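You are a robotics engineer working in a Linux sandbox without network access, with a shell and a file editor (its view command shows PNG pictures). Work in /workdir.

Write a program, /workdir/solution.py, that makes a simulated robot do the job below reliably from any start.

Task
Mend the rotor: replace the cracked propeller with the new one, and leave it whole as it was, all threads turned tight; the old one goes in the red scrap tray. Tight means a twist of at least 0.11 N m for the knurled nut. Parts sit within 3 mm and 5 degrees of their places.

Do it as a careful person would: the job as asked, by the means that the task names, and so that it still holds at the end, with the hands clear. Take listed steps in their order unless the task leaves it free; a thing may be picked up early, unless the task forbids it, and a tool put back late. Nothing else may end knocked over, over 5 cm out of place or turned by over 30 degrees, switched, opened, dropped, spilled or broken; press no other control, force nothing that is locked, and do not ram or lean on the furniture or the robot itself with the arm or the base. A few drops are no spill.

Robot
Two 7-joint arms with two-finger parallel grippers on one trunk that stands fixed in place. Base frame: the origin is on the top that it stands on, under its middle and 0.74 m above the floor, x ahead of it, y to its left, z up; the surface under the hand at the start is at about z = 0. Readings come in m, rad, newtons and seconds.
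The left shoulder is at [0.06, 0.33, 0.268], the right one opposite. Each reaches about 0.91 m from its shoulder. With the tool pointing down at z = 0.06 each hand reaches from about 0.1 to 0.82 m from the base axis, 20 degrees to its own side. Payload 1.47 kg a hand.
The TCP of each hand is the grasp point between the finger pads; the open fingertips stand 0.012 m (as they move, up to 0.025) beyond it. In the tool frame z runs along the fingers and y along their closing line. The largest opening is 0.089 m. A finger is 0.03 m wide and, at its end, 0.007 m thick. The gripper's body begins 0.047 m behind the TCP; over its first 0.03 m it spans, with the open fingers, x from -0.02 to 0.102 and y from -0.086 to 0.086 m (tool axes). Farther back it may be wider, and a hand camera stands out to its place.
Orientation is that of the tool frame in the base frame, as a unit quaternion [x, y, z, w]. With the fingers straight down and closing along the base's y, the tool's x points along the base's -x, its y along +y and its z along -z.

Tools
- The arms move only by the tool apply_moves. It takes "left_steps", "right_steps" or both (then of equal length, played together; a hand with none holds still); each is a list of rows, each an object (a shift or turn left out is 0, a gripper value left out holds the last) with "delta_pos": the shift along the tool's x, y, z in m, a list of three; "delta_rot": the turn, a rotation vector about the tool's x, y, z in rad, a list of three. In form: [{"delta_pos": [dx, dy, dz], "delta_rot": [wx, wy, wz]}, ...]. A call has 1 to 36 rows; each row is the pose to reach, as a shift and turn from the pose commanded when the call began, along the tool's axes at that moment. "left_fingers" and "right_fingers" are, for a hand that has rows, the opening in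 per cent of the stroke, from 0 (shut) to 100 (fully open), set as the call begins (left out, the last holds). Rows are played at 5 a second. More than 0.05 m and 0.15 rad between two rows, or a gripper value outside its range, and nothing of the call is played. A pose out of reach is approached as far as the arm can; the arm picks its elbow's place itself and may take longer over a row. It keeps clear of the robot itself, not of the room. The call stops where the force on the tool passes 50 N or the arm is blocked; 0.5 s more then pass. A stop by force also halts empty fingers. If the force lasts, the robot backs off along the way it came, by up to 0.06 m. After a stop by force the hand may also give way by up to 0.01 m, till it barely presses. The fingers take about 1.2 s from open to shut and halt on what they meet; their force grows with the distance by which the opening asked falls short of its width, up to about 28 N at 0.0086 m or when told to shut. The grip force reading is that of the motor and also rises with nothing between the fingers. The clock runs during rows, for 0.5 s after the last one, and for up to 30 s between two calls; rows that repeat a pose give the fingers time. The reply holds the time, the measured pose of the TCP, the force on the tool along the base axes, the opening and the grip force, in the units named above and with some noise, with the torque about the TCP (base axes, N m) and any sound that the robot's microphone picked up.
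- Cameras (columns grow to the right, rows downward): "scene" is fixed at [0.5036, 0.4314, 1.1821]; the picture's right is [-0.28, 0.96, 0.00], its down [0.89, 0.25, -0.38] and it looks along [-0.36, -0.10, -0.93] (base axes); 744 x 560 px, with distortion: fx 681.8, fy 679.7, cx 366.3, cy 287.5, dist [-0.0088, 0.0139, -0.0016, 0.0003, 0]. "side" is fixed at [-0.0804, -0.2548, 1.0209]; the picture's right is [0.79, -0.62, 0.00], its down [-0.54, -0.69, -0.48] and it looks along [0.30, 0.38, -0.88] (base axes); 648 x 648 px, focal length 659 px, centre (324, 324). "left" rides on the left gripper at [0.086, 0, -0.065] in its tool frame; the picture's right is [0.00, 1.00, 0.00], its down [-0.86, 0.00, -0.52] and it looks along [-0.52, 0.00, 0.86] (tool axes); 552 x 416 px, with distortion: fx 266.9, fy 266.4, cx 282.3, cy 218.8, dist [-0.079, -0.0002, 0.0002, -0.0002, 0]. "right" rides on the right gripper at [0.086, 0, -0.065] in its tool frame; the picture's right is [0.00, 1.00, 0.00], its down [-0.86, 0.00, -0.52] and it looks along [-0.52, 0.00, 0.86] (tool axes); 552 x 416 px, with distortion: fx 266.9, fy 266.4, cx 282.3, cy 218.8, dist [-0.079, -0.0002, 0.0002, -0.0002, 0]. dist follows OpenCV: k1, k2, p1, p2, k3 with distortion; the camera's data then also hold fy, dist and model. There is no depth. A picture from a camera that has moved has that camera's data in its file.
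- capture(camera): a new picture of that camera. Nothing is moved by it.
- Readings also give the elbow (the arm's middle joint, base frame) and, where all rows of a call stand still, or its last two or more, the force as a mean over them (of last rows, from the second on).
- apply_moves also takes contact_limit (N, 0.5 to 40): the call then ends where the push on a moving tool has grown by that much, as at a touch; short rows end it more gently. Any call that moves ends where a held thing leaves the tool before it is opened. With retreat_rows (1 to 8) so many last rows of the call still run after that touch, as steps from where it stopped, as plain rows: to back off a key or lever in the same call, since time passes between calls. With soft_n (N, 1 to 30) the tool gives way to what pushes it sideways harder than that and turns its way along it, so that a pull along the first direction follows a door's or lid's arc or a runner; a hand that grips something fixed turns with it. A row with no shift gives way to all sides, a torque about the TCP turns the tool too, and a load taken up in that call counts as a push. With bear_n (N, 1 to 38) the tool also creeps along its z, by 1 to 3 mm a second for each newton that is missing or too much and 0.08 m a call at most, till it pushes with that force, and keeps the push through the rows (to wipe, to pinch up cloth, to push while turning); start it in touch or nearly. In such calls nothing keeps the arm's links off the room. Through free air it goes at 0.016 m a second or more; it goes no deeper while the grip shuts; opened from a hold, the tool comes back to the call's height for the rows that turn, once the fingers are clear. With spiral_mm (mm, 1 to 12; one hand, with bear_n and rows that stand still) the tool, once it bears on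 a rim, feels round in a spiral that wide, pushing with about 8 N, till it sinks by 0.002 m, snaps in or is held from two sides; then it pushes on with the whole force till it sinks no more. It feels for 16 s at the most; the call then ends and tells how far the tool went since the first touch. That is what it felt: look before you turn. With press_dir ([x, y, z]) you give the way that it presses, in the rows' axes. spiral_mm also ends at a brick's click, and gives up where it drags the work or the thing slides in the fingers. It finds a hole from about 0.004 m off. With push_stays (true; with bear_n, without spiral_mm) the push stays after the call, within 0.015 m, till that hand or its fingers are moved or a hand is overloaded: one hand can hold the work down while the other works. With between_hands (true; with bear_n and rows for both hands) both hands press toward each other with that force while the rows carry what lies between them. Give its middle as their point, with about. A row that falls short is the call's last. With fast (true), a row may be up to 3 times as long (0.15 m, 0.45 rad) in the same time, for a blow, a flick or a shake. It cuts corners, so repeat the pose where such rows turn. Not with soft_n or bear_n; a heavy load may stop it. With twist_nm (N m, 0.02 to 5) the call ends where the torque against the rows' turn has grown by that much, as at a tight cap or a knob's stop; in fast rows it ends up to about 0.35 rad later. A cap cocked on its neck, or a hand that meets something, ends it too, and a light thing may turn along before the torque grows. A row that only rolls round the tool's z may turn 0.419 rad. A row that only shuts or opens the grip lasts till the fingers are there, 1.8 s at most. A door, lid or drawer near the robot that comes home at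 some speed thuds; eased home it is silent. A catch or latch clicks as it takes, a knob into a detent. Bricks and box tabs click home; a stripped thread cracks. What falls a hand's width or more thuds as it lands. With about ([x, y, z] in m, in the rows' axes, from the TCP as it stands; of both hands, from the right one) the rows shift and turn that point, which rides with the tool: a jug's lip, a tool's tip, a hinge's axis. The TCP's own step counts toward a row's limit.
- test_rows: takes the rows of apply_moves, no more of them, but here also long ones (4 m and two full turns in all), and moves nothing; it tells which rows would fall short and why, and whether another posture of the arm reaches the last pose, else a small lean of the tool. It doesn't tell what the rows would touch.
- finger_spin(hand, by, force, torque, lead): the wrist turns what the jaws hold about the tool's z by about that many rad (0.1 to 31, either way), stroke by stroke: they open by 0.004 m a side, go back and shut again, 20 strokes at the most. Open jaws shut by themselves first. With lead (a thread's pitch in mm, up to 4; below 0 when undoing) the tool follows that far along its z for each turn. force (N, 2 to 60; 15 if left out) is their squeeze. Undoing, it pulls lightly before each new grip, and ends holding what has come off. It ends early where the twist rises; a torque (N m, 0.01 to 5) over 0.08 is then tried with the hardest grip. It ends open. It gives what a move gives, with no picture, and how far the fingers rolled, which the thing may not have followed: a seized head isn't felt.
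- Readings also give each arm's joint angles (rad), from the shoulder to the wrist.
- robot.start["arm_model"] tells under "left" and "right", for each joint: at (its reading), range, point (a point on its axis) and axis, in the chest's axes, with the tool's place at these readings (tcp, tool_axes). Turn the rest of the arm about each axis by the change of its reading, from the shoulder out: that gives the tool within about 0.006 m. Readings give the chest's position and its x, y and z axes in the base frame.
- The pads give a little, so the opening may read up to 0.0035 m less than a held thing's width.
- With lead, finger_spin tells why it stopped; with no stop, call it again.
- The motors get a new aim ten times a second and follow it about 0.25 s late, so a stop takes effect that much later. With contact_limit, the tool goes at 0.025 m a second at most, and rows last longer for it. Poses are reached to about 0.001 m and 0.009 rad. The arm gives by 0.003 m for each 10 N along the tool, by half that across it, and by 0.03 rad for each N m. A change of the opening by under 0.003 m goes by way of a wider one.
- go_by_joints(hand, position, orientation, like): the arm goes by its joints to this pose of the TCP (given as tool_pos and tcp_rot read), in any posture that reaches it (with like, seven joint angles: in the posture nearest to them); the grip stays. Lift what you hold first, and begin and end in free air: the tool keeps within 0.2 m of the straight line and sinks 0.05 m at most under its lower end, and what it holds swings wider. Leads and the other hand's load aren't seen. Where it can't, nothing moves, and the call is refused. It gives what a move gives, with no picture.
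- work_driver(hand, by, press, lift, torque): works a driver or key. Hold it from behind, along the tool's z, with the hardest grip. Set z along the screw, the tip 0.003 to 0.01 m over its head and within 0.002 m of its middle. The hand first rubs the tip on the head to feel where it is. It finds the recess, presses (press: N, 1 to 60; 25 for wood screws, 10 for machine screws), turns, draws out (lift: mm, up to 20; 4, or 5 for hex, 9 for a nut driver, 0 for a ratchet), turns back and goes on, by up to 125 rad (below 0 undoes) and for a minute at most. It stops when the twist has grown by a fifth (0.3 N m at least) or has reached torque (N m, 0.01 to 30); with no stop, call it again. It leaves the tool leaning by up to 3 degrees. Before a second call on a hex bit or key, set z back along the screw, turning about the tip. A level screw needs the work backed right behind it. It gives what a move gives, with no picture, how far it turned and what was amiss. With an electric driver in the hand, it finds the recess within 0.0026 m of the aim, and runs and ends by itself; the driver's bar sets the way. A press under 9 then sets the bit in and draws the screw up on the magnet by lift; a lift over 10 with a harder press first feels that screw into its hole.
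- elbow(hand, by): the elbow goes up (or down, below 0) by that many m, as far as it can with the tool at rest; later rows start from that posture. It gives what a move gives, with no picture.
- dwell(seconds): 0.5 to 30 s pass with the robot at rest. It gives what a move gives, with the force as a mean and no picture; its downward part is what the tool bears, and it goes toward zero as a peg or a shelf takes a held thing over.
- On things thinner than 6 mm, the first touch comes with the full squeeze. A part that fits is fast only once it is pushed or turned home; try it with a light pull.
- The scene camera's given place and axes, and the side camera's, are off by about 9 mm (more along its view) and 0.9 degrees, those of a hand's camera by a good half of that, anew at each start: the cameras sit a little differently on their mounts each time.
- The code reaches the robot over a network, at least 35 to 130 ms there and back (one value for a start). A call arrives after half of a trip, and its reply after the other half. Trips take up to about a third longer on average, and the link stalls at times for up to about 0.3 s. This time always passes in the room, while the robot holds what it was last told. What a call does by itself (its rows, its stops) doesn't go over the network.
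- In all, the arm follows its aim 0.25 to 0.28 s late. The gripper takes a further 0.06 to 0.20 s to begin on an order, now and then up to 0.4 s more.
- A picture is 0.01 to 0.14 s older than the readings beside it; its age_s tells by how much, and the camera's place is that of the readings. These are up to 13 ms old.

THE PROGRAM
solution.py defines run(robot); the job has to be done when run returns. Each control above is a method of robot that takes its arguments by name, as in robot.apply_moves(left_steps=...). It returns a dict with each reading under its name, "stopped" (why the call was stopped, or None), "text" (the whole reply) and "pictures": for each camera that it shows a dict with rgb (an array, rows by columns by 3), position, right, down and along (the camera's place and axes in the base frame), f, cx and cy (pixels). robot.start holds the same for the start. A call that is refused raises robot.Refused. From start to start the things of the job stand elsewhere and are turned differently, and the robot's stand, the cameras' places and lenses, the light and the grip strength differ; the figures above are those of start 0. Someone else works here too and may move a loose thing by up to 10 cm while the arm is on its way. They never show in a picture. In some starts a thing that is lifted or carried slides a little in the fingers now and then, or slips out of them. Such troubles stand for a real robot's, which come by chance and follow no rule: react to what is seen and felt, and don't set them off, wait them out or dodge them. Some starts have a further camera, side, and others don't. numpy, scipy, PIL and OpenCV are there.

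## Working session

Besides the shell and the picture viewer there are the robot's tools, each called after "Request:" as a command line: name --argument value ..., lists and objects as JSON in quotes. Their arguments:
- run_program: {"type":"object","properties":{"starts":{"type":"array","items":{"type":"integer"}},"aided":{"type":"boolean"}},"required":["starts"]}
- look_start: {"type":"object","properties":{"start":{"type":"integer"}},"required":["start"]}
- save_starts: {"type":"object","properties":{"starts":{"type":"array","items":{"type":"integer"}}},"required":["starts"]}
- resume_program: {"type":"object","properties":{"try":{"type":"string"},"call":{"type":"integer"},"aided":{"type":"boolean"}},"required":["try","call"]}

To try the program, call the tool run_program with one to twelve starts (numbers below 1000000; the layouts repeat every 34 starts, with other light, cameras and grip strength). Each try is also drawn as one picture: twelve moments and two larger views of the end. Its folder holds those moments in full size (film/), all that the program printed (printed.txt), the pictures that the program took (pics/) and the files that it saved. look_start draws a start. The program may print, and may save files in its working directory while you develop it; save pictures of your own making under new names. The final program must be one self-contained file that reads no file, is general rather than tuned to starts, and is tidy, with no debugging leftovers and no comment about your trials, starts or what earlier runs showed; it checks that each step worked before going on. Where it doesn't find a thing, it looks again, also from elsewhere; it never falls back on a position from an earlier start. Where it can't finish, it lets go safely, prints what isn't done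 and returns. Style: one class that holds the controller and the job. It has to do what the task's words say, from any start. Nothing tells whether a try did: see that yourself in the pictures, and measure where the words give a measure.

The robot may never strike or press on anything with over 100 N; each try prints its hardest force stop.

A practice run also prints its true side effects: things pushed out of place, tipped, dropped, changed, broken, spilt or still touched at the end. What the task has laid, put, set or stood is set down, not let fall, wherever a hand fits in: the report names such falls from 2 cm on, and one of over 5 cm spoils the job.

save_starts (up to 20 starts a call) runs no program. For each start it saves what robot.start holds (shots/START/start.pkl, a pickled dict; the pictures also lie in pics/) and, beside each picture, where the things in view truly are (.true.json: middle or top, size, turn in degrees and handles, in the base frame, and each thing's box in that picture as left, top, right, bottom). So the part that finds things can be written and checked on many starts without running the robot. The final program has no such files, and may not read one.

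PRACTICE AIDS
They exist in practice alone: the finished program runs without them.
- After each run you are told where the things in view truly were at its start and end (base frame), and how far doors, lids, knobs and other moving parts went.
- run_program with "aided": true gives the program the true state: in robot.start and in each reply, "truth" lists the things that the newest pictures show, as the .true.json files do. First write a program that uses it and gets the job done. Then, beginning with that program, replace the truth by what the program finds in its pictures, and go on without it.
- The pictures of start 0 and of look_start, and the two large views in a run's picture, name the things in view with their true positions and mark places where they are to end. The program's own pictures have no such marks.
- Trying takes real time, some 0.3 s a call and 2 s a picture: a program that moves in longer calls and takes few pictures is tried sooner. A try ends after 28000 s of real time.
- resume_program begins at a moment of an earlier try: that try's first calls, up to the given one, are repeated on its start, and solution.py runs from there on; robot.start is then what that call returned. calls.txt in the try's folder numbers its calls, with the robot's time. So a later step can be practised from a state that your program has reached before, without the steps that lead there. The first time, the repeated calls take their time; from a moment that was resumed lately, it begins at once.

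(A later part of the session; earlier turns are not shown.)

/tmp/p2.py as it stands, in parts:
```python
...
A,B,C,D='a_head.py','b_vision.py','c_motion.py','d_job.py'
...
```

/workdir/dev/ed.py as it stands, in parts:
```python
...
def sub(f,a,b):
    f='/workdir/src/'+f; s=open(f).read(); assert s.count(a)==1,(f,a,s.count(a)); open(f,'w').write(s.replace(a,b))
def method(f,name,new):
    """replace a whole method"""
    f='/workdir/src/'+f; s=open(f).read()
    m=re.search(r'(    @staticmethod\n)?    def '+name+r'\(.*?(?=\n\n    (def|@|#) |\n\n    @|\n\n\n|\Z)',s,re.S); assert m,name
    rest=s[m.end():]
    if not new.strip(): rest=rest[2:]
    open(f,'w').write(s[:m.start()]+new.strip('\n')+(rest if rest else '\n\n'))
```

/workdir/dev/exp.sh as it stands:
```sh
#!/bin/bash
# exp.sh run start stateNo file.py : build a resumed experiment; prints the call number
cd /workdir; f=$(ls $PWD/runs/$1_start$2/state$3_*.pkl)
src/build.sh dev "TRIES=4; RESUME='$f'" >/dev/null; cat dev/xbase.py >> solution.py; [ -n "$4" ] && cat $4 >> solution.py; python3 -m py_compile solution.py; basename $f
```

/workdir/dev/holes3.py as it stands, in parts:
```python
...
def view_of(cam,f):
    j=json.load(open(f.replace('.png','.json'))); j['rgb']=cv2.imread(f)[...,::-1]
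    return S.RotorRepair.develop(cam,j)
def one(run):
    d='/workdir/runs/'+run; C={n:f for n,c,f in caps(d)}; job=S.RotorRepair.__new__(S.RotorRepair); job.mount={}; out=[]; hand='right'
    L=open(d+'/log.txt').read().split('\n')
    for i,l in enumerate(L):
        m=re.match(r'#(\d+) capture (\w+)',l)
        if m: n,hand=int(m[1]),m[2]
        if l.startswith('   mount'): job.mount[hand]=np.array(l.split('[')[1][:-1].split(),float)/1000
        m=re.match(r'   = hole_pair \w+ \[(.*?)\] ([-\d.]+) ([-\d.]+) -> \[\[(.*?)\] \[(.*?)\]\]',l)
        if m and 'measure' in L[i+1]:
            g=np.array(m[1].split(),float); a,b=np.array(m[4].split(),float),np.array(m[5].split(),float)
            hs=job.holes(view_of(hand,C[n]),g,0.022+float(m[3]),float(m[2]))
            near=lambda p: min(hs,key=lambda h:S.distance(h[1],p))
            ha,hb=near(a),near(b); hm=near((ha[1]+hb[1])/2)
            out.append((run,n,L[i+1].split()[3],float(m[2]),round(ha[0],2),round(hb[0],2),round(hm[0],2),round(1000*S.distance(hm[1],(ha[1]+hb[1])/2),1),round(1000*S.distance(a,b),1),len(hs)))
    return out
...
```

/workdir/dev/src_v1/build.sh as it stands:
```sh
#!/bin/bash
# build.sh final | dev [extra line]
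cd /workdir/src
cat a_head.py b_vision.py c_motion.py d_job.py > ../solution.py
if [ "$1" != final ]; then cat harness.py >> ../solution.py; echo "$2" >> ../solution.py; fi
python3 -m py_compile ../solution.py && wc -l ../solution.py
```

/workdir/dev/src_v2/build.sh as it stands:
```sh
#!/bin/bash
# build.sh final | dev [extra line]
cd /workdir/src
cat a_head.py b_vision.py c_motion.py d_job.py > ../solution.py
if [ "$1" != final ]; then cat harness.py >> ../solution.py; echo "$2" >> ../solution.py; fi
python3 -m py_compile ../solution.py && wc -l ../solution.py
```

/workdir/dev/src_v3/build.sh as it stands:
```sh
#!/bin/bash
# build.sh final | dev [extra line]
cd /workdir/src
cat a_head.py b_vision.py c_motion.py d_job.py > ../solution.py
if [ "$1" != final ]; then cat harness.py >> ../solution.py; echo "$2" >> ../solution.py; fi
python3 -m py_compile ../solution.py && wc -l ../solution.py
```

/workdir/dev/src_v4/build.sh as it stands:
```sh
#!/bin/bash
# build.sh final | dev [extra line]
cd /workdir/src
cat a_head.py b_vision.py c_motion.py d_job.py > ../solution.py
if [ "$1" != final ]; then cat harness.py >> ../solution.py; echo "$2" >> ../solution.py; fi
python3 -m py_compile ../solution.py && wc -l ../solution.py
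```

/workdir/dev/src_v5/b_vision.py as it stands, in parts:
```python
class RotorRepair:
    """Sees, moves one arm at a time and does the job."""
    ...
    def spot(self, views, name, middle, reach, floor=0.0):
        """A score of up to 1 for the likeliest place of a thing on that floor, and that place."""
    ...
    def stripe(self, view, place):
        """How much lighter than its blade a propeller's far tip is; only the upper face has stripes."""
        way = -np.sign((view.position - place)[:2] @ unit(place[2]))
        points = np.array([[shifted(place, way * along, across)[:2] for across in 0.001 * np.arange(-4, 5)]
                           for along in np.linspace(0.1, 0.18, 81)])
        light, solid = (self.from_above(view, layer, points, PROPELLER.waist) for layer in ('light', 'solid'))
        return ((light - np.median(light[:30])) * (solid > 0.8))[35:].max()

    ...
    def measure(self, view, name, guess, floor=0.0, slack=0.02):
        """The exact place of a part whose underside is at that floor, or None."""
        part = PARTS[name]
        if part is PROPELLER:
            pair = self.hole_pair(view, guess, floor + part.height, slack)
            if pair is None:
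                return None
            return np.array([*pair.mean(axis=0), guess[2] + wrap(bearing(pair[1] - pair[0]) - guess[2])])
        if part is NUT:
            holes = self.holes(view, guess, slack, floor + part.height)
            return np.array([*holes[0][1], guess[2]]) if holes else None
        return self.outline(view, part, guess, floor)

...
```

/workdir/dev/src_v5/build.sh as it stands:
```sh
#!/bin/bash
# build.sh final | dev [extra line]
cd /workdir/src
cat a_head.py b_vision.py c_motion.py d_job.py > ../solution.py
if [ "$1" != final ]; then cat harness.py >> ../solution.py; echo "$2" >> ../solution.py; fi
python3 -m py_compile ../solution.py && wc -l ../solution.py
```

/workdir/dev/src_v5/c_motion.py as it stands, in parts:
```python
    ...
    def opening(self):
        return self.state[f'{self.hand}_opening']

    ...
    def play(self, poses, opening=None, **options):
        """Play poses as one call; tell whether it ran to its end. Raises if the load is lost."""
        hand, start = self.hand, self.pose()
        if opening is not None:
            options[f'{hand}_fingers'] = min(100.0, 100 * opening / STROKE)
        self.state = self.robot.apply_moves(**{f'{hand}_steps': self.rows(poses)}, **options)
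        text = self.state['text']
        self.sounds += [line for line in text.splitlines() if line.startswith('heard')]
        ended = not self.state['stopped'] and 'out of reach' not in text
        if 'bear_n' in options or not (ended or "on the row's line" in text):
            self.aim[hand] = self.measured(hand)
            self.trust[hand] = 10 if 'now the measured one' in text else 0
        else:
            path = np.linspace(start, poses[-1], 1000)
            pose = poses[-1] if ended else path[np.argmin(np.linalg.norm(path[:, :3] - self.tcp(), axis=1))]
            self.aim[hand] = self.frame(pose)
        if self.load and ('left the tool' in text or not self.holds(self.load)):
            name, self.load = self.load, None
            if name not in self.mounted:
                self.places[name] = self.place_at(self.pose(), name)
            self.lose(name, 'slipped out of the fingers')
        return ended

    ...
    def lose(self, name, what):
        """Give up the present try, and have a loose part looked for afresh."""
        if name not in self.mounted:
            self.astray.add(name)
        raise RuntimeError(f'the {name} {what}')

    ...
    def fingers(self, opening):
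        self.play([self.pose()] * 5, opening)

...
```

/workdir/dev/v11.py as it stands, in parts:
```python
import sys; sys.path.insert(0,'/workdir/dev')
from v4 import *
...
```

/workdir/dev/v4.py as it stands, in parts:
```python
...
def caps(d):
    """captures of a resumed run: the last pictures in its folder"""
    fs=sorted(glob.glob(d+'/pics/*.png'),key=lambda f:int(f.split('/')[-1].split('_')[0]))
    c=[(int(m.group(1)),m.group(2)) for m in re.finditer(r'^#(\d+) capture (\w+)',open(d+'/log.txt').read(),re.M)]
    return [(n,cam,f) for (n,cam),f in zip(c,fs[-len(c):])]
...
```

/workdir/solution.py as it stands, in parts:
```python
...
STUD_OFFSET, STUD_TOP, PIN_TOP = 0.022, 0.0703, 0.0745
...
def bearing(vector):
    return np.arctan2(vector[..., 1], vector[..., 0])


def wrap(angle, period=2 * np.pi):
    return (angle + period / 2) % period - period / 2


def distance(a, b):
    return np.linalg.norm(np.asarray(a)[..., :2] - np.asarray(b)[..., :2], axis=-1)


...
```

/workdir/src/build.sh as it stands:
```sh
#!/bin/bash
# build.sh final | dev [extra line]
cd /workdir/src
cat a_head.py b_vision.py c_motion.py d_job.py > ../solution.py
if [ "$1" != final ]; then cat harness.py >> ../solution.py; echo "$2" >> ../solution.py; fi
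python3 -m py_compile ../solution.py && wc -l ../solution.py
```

```bash
cd /workdir; cat > /tmp/e2.py <<'E'
import sys; sys.path.insert(0,'/workdir/dev')
from ed import *
method('b_vision.py','hole_pair','''
    def hole_pair(self, view, guess, z, slack, hub=False):
        """The two holes a stud spacing apart that lie near the guess, in order along its yaw.

        A hub has a third hole between them; where that does not show, the spacing has to be exact.
        """
        best, holes = (0.0, None), self.holes(view, guess, STUD_OFFSET + slack, z)
        for (shade, first), (other, second) in permutations(holes, 2):
            bored = any(distance(point, (first + second) / 2) < 0.0035 for _, point in holes)
            misfit = (distance(first, second) - 2 * STUD_OFFSET) / (0.0025 if hub and not bored else 0.007)
            score = min(shade, other) * (1 - misfit ** 2)
            if score > best[0] and abs(wrap(bearing(second - first) - guess[2])) < 0.25:
                best = (score, np.array([first, second]))
        return best[1]
''')
sub('b_vision.py',"pair = self.hole_pair(view, guess, floor + part.height, slack)","pair = self.hole_pair(view, guess, floor + part.height, slack, hub=True)")
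sub('c_motion.py',"""            self.lose(name, 'slipped out of the fingers')
""","""            self.fingers(self.opening() + 0.008)         # they may have shut on a stud instead
            self.lose(name, 'slipped out of the fingers')
""")
E
python3 /tmp/e2.py; src/build.sh final; cd dev; cat > holes4.py <<'E'
from holes3 import *
def two(run):
    d='/workdir/runs/'+run; C={n:f for n,c,f in caps(d)}; job=S.RotorRepair.__new__(S.RotorRepair); job.mount={}; out=[]; hand='right'
    job.places={}; job.mounted=set(); job.astray=set()
    L=open(d+'/log.txt').read().split('\n')
    for i,l in enumerate(L):
        m=re.match(r'#(\d+) capture (\w+)',l)
        if m: n,hand=int(m[1]),m[2]
        if l.startswith('   mount'): job.mount[hand]=np.array(l.split('[')[1][:-1].split(),float)/1000
        m=re.match(r'   = hole_pair \w+ \[(.*?)\] ([-\d.]+) ([-\d.]+) -> \[\[(.*?)\] \[(.*?)\]\]',l)
        if m and 'measure' in L[i+1]:
            g=np.array(m[1].split(),float); v=view_of(hand,C[n]); a=(v,g,float(m[2]),float(m[3]))
            old,new=job.hole_pair(*a),job.hole_pair(*a,hub=True)
            same=old is not None and new is not None and np.allclose(old,new)
            if same: out.append(None); continue
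            name=S.NEW if 'new' in L[i+1] else S.OLD
            sc,r=job.spot([v],name,g,0.13); p=None
            if r is not None: r[2]=g[2]+S.wrap(r[2]-g[2],np.pi); p=job.measure(v,name,r,slack=0.06)
            out.append((run,n,name,'old',None if old is None else old.mean(0)*1000,'new',None if new is None else new.mean(0)*1000,'spot',round(sc,2),None if p is None else p*1000, None if p is None else job.stripe(v,p)))
    return out
R=sum(Pool(6).map(two,sys.argv[1:]),[]); print(len(R))
for r in R:
    if r: print(*r)
E
python3 holes4.py $(cd ../runs; ls -d 067_* 063_* 065_* 055_* 059_*); cd ..; ls runs/067_start2023/state*; dev/exp.sh 067 2023 09; echo "STOP_AFTER=10" >> solution.py
```

```text
1579 ../solution.py
475
065_start120 675 new propeller old [331.64 -61.23] new None spot 0.76 [312.39 -57.39 -11.79] 0.74082434
067_start2018 418 new propeller old [ 399.3  -124.95] new None spot 0.85 [ 416.78 -121.08 3079.72] 0.89261675
067_start2018 424 new propeller old [ 399.67 -125.16] new None spot 0.78 [ 416.72 -121.13 3084.94] 0.9249203
067_start2018 426 new propeller old [ 397.99 -125.31] new None spot 0.6 [ 417.61 -120.6  3082.58] 0.89534664
067_start2018 662 new propeller old [ 368.37 -123.23] new None spot 0.78 [ 349.57 -119.83   -3.89] 0.75147307
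067_start2021 415 cracked propeller old None new None spot 0.68 [ 267.04   53.5  -282.18] 0.61969775
runs/067_start2023/state01_22.pkl
runs/067_start2023/state02_47.pkl
runs/067_start2023/state03_47.pkl
runs/067_start2023/state04_68.pkl
runs/067_start2023/state05_88.pkl
runs/067_start2023/state06_160.pkl
runs/067_start2023/state07_228.pkl
runs/067_start2023/state08_249.pklls: cannot access '/workdir/runs/067_start2023/state09_*.pkl': No such file or directory
basename: missing operand
Try 'basename --help' for more information.
```

```bash
cd /workdir; dev/exp.sh 067 2023 08; echo "STOP_AFTER=9" >> solution.py
```

```text
state08_249.pkl
```

Request:
resume_program --try "067_start2023" --call 249 --aided false

```text
start 2023: the program ran to its end; ended at 527 s after 31 calls; force stops 0; side effects: none; picture: runs/068_start2023/film.png
truly, at the start (base frame, m): new propeller middle [0.211, -0.016, 0.007], turned -98.0 degrees; clamp plate middle [0.195, 0.25, 0.059], turned -90.0 degrees; spinner middle [0.195, 0.25, 0.091], turned -90.0 degrees; cracked propeller middle [0.195, 0.25, 0.049], turned -90.0 degrees; red scrap tray top [0.247, 0.674, 0.004], turned -93.0 degrees; rotor leaflet middle [0.529, 0.326, 0.133], turned -79.0 degrees; scrap tray middle [0.247, 0.674, 0.015], turned -93.0 degrees
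truly, at the end (base frame, m): new propeller middle [0.211, -0.016, 0.007], turned -98.0 degrees; clamp plate middle [0.539, 0.0, 0.004], turned -105.0 degrees; knurled nut middle [0.381, -0.06, 0.01], turned -35.0 degrees; knurled nut middle [0.459, -0.06, 0.01], turned 26.0 degrees; spinner middle [0.44, 0.04, 0.028], turned -99.0 degrees; cracked propeller middle [0.32, 0.02, 0.007], turned -105.0 degrees; red scrap tray top [0.247, 0.674, 0.004], turned -93.0 degrees; rotor leaflet middle [0.529, 0.326, 0.133], turned -79.0 degrees
Trying again: the cracked propeller slipped out of the fingers.
calls 280 sim 527 real 67 cpu 3
```

```bash
cd /workdir; src/build.sh final; rm -rf dev/src_v6; cp -r src dev/src_v6; cp solution.py dev/final_069.py; awk 'length>110' solution.py | wc -l; grep -n "open(\|truth\|pickle\|_log\|harness" solution.py; grep -n "EYE_" solution.py; tail -5 solution.py
```

```text
1579 ../solution.py
0
57:EYE_AHEAD, EYE_ABOVE = 0.086, 0.065                      # from the TCP to the hand's camera
1393:            depth = EYE_ABOVE + self.lift - PARTS[self.load].height
1394:            self.lift += depth * (ahead - self.ahead) / (EYE_AHEAD - ahead)
        self.let_go()


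def run(robot):
    RotorRepair(robot).run()
```

Request:
run_program --starts '[2030,2031,2032,2033,2034,2035,2036,2037,2038,2039,2040,2041]' --aided false

```text
start 2030: the program ran to its end; ended at 1057 s after 566 calls; force stops 0; side effects: none; picture: runs/069_start2030/film.png
truly, at the start (base frame, m): new propeller middle [0.186, 0.016, 0.007], turned -49.0 degrees; spinner middle [0.245, 0.3, 0.091], turned -90.0 degrees; cracked propeller middle [0.245, 0.3, 0.049], turned -90.0 degrees; red scrap tray top [0.221, 0.693, 0.004], turned -108.0 degrees; rotor leaflet middle [0.532, 0.386, 0.133], turned -88.0 degrees
truly, at the end (base frame, m): new propeller middle [0.245, 0.3, 0.049], turned 90.0 degrees; spinner middle [0.245, 0.3, 0.091], turned -90.0 degrees; cracked propeller middle [0.226, 0.692, 0.011], turned -107.0 degrees; red scrap tray top [0.221, 0.693, 0.004], turned -108.0 degrees; rotor leaflet middle [0.532, 0.386, 0.133], turned -88.0 degrees; scrap tray middle [0.221, 0.693, 0.015], turned -108.0 degrees
The rotor is mended and the cracked propeller lies in the scrap tray.

start 2031: the program ran to its end; ended at 1100 s after 599 calls; force stops 0; side effects: none; picture: runs/069_start2031/film.png
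truly, at the start (base frame, m): new propeller middle [0.228, 0.038, 0.007], turned -136.0 degrees; clamp plate middle [0.195, 0.25, 0.059], turned -90.0 degrees; spinner middle [0.195, 0.25, 0.091], turned -90.0 degrees; cracked propeller middle [0.195, 0.25, 0.049], turned -90.0 degrees; red scrap tray top [0.122, 0.675, 0.004], turned -74.0 degrees; rotor leaflet middle [0.529, 0.221, 0.133], turned -98.0 degrees; scrap tray middle [0.122, 0.675, 0.015], turned -74.0 degrees
truly, at the end (base frame, m): new propeller middle [0.195, 0.25, 0.049], turned -90.0 degrees; clamp plate middle [0.195, 0.25, 0.059], turned -90.0 degrees; spinner middle [0.195, 0.25, 0.091], turned -93.0 degrees; cracked propeller middle [0.127, 0.677, 0.011], turned -75.0 degrees; red scrap tray top [0.122, 0.675, 0.004], turned -74.0 degrees; rotor leaflet middle [0.529, 0.221, 0.133], turned -98.0 degrees
The rotor is mended and the cracked propeller lies in the scrap tray.

start 2032: the program ran to its end; ended at 1328 s after 724 calls; force stops 0; side effects: none; picture: runs/069_start2032/film.png
truly, at the start (base frame, m): new propeller middle [0.217, -0.156, 0.007], turned 2.0 degrees; clamp plate middle [0.245, 0.3, 0.059], turned -90.0 degrees; spinner middle [0.245, 0.3, 0.091], turned -90.0 degrees; cracked propeller middle [0.245, 0.3, 0.049], turned -90.0 degrees; red scrap tray top [0.267, 0.721, 0.004], turned -85.0 degrees; rotor leaflet middle [0.58, 0.302, 0.133], turned -105.0 degrees; scrap tray middle [0.267, 0.721, 0.015], turned -85.0 degrees
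truly, at the end (base frame, m): new propeller middle [0.245, 0.3, 0.049], turned 90.0 degrees; spinner middle [0.245, 0.3, 0.091], turned -91.0 degrees; cracked propeller middle [0.27, 0.723, 0.011], turned 96.0 degrees; red scrap tray top [0.267, 0.721, 0.004], turned -85.0 degrees; rotor leaflet middle [0.58, 0.302, 0.133], turned -105.0 degrees; scrap tray middle [0.267, 0.721, 0.015], turned -85.0 degrees
Trying again: the new propeller does not show where it was.
The rotor is mended and the cracked propeller lies in the scrap tray.

start 2033: the program ran to its end; ended at 952 s after 509 calls; force stops 0; side effects: none; picture: runs/069_start2033/film.png
truly, at the start (base frame, m): new propeller middle [0.262, -0.384, 0.007], turned -71.0 degrees; clamp plate middle [0.195, -0.15, 0.059], turned -90.0 degrees; spinner middle [0.195, -0.15, 0.091], turned -90.0 degrees; cracked propeller middle [0.195, -0.15, 0.049], turned -90.0 degrees; red scrap tray top [0.223, 0.24, 0.004], turned -102.0 degrees; rotor leaflet middle [0.494, -0.251, 0.133], turned -86.0 degrees
truly, at the end (base frame, m): new propeller middle [0.195, -0.15, 0.049], turned -90.0 degrees; clamp plate middle [0.195, -0.15, 0.059], turned -90.0 degrees; spinner middle [0.195, -0.15, 0.091], turned -91.0 degrees; cracked propeller middle [0.216, 0.241, 0.011], turned -102.0 degrees; red scrap tray top [0.223, 0.24, 0.004], turned -102.0 degrees; rotor leaflet middle [0.494, -0.251, 0.133], turned -86.0 degrees
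The rotor is mended and the cracked propeller lies in the scrap tray.

start 2034: the program ran to its end; ended at 1281 s after 703 calls; force stops 0; side effects: none; picture: runs/069_start2034/film.png
truly, at the start (base frame, m): new propeller middle [0.23, -0.142, 0.007], turned 49.0 degrees; spinner middle [0.195, 0.25, 0.091], turned -90.0 degrees; cracked propeller middle [0.195, 0.25, 0.049], turned -90.0 degrees; red scrap tray top [0.147, 0.643, 0.004], turned -87.0 degrees; rotor leaflet middle [0.533, 0.303, 0.133], turned -76.0 degrees
truly, at the end (base frame, m): new propeller middle [0.195, 0.25, 0.049], turned 90.0 degrees; knurled nut middle [0.195, 0.272, 0.073], turned 1.0 degrees; knurled nut middle [0.195, 0.228, 0.073], turned 39.0 degrees; spinner middle [0.195, 0.25, 0.091], turned -91.0 degrees; cracked propeller middle [0.152, 0.644, 0.011], turned -87.0 degrees; red scrap tray top [0.147, 0.643, 0.004], turned -87.0 degrees; rotor leaflet middle [0.533, 0.303, 0.133], turned -76.0 degrees
Trying again: the first nut does not show where it was.
The rotor is mended and the cracked propeller lies in the scrap tray.

start 2035: the program ran to its end; ended at 1040 s after 566 calls; force stops 0; side effects: none; picture: runs/069_start2035/film.png
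truly, at the start (base frame, m): new propeller middle [0.347, 0.176, 0.007], turned -86.0 degrees; clamp plate middle [0.245, 0.3, 0.059], turned -90.0 degrees; spinner middle [0.245, 0.3, 0.091], turned -90.0 degrees; cracked propeller middle [0.245, 0.3, 0.049], turned -90.0 degrees; red scrap tray top [0.186, 0.706, 0.004], turned -86.0 degrees; rotor leaflet middle [0.546, 0.316, 0.133], turned -100.0 degrees
truly, at the end (base frame, m): new propeller middle [0.245, 0.301, 0.049], turned -89.0 degrees; spinner middle [0.245, 0.3, 0.091], turned -90.0 degrees; cracked propeller middle [0.192, 0.705, 0.011], turned 94.0 degrees; red scrap tray top [0.186, 0.706, 0.004], turned -86.0 degrees; rotor leaflet middle [0.546, 0.316, 0.133], turned -100.0 degrees; scrap tray middle [0.186, 0.706, 0.015], turned -86.0 degrees
The rotor is mended and the cracked propeller lies in the scrap tray.

start 2036: the program ran to its end; ended at 1247 s after 667 calls; force stops 0; side effects: none; picture: runs/069_start2036/film.png
truly, at the start (base frame, m): new propeller middle [0.322, -0.032, 0.007], turned 174.0 degrees; spinner middle [0.195, 0.25, 0.091], turned -90.0 degrees; cracked propeller middle [0.195, 0.25, 0.049], turned -90.0 degrees; red scrap tray top [0.154, 0.667, 0.004], turned -97.0 degrees; rotor leaflet middle [0.447, 0.37, 0.133], turned -85.0 degrees; scrap tray middle [0.154, 0.667, 0.015], turned -97.0 degrees
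truly, at the end (base frame, m): new propeller middle [0.195, 0.25, 0.049], turned -90.0 degrees; clamp plate middle [0.195, 0.25, 0.059], turned -90.0 degrees; spinner middle [0.195, 0.25, 0.091], turned -90.0 degrees; cracked propeller middle [0.16, 0.678, 0.011], turned -98.0 degrees; red scrap tray top [0.154, 0.667, 0.004], turned -97.0 degrees; rotor leaflet middle [0.447, 0.37, 0.133], turned -85.0 degrees
Trying again: the second nut slipped out of the fingers.
The rotor is mended and the cracked propeller lies in the scrap tray.

start 2037: the program ran to its end; ended at 1046 s after 581 calls; force stops 0; side effects: none; picture: runs/069_start2037/film.png
truly, at the start (base frame, m): new propeller middle [0.175, 0.025, 0.007], turned -81.0 degrees; clamp plate middle [0.195, 0.25, 0.059], turned -90.0 degrees; spinner middle [0.195, 0.25, 0.091], turned -90.0 degrees; cracked propeller middle [0.195, 0.25, 0.049], turned -90.0 degrees; red scrap tray top [0.13, 0.662, 0.004], turned -93.0 degrees; rotor leaflet middle [0.514, 0.322, 0.133], turned -76.0 degrees; scrap tray middle [0.13, 0.662, 0.015], turned -93.0 degrees
truly, at the end (base frame, m): new propeller middle [0.195, 0.25, 0.049], turned -90.0 degrees; spinner middle [0.195, 0.25, 0.091], turned -91.0 degrees; cracked propeller middle [0.136, 0.66, 0.011], turned -93.0 degrees; red scrap tray top [0.13, 0.662, 0.004], turned -93.0 degrees; rotor leaflet middle [0.514, 0.322, 0.133], turned -76.0 degrees
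The rotor is mended and the cracked propeller lies in the scrap tray.

start 2038: the program ran to its end; ended at 1121 s after 586 calls; force stops 0; side effects: none; picture: runs/069_start2038/film.png
truly, at the start (base frame, m): new propeller middle [0.148, 0.012, 0.007], turned -73.0 degrees; spinner middle [0.245, 0.3, 0.091], turned -90.0 degrees; cracked propeller middle [0.245, 0.3, 0.049], turned -90.0 degrees; red scrap tray top [0.283, 0.73, 0.004], turned -100.0 degrees; rotor leaflet middle [0.538, 0.317, 0.133], turned -105.0 degrees; scrap tray middle [0.283, 0.73, 0.015], turned -100.0 degrees
truly, at the end (base frame, m): new propeller middle [0.245, 0.3, 0.049], turned 89.0 degrees; spinner middle [0.245, 0.3, 0.091], turned -91.0 degrees; cracked propeller middle [0.289, 0.735, 0.011], turned -100.0 degrees; red scrap tray top [0.283, 0.73, 0.004], turned -100.0 degrees; rotor leaflet middle [0.538, 0.317, 0.133], turned -105.0 degrees; scrap tray middle [0.283, 0.73, 0.015], turned -100.0 degrees
The rotor is mended and the cracked propeller lies in the scrap tray.

start 2039: the program ran to its end; ended at 1233 s after 668 calls; force stops 0; side effects: none; picture: runs/069_start2039/film.png
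truly, at the start (base frame, m): new propeller middle [0.294, 0.077, 0.007], turned -90.0 degrees; spinner middle [0.195, 0.25, 0.091], turned -90.0 degrees; cracked propeller middle [0.195, 0.25, 0.049], turned -90.0 degrees; red scrap tray top [0.235, 0.648, 0.004], turned -88.0 degrees; rotor leaflet middle [0.48, 0.385, 0.133], turned -106.0 degrees; scrap tray middle [0.235, 0.648, 0.015], turned -88.0 degrees
truly, at the end (base frame, m): new propeller middle [0.195, 0.25, 0.049], turned -91.0 degrees; spinner middle [0.195, 0.25, 0.091], turned -27.0 degrees; cracked propeller middle [0.241, 0.649, 0.011], turned -88.0 degrees; red scrap tray top [0.235, 0.648, 0.004], turned -88.0 degrees; rotor leaflet middle [0.48, 0.385, 0.133], turned -106.0 degrees
Trying again: the spinner slipped out of the fingers.
The rotor is mended and the cracked propeller lies in the scrap tray.

start 2040: the program ran to its end; ended at 1225 s after 673 calls; force stops 0; side effects: none; picture: runs/069_start2040/film.png
truly, at the start (base frame, m): new propeller middle [0.201, -0.092, 0.007], turned 48.0 degrees; spinner middle [0.195, 0.25, 0.091], turned -90.0 degrees; cracked propeller middle [0.195, 0.25, 0.049], turned -90.0 degrees; red scrap tray top [0.154, 0.679, 0.004], turned -88.0 degrees; rotor leaflet middle [0.468, 0.302, 0.133], turned -70.0 degrees
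truly, at the end (base frame, m): new propeller middle [0.195, 0.25, 0.049], turned 90.0 degrees; clamp plate middle [0.195, 0.25, 0.059], turned -90.0 degrees; knurled nut middle [0.195, 0.272, 0.073], turned 36.0 degrees; knurled nut middle [0.195, 0.228, 0.073], turned 37.0 degrees; spinner middle [0.195, 0.25, 0.091], turned -91.0 degrees; cracked propeller middle [0.156, 0.682, 0.011], turned -88.0 degrees; red scrap tray top [0.154, 0.679, 0.004], turned -88.0 degrees; rotor leaflet middle [0.468, 0.302, 0.133], turned -70.0 degrees
Trying again: the new propeller does not show where it was.
The rotor is mended and the cracked propeller lies in the scrap tray.

start 2041: the program ran to its end; ended at 1096 s after 603 calls; force stops 0; side effects: none; picture: runs/069_start2041/film.png
truly, at the start (base frame, m): new propeller middle [0.172, -0.106, 0.007], turned -67.0 degrees; spinner middle [0.245, 0.3, 0.091], turned -90.0 degrees; cracked propeller middle [0.245, 0.3, 0.049], turned -90.0 degrees; red scrap tray top [0.173, 0.689, 0.004], turned -71.0 degrees; rotor leaflet middle [0.496, 0.386, 0.133], turned -80.0 degrees
truly, at the end (base frame, m): new propeller middle [0.245, 0.3, 0.049], turned 90.0 degrees; knurled nut middle [0.245, 0.322, 0.073], turned 40.0 degrees; spinner middle [0.245, 0.3, 0.091], turned -91.0 degrees; cracked propeller middle [0.175, 0.691, 0.011], turned -71.0 degrees; red scrap tray top [0.173, 0.689, 0.004], turned -71.0 degrees; rotor leaflet middle [0.496, 0.386, 0.133], turned -80.0 degrees; scrap tray middle [0.173, 0.689, 0.015], turned -71.0 degrees
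The rotor is mended and the cracked propeller lies in the scrap tray.
```

```bash
cd /workdir; python3 - <<'E'
import cv2, numpy as np
for k,rng in enumerate((range(2030,2036),range(2036,2042))):
    ims=[]
    for s in rng:
        im=cv2.imread(f'runs/069_start{s}/film.png')[600:1000]
        im=np.hstack([im[:,54:586],im[:,694:1226]]).copy(); cv2.putText(im,str(s),(8,28),0,0.9,(0,0,255),2); ims.append(cv2.resize(im,(958,360)))
    cv2.imwrite(f'pics/end{k}.png',np.vstack([np.hstack(ims[i:i+2]) for i in (0,2,4)]))
E
cmp solution.py runs/069_start2041/solution.py && echo same
```

```text
same
```

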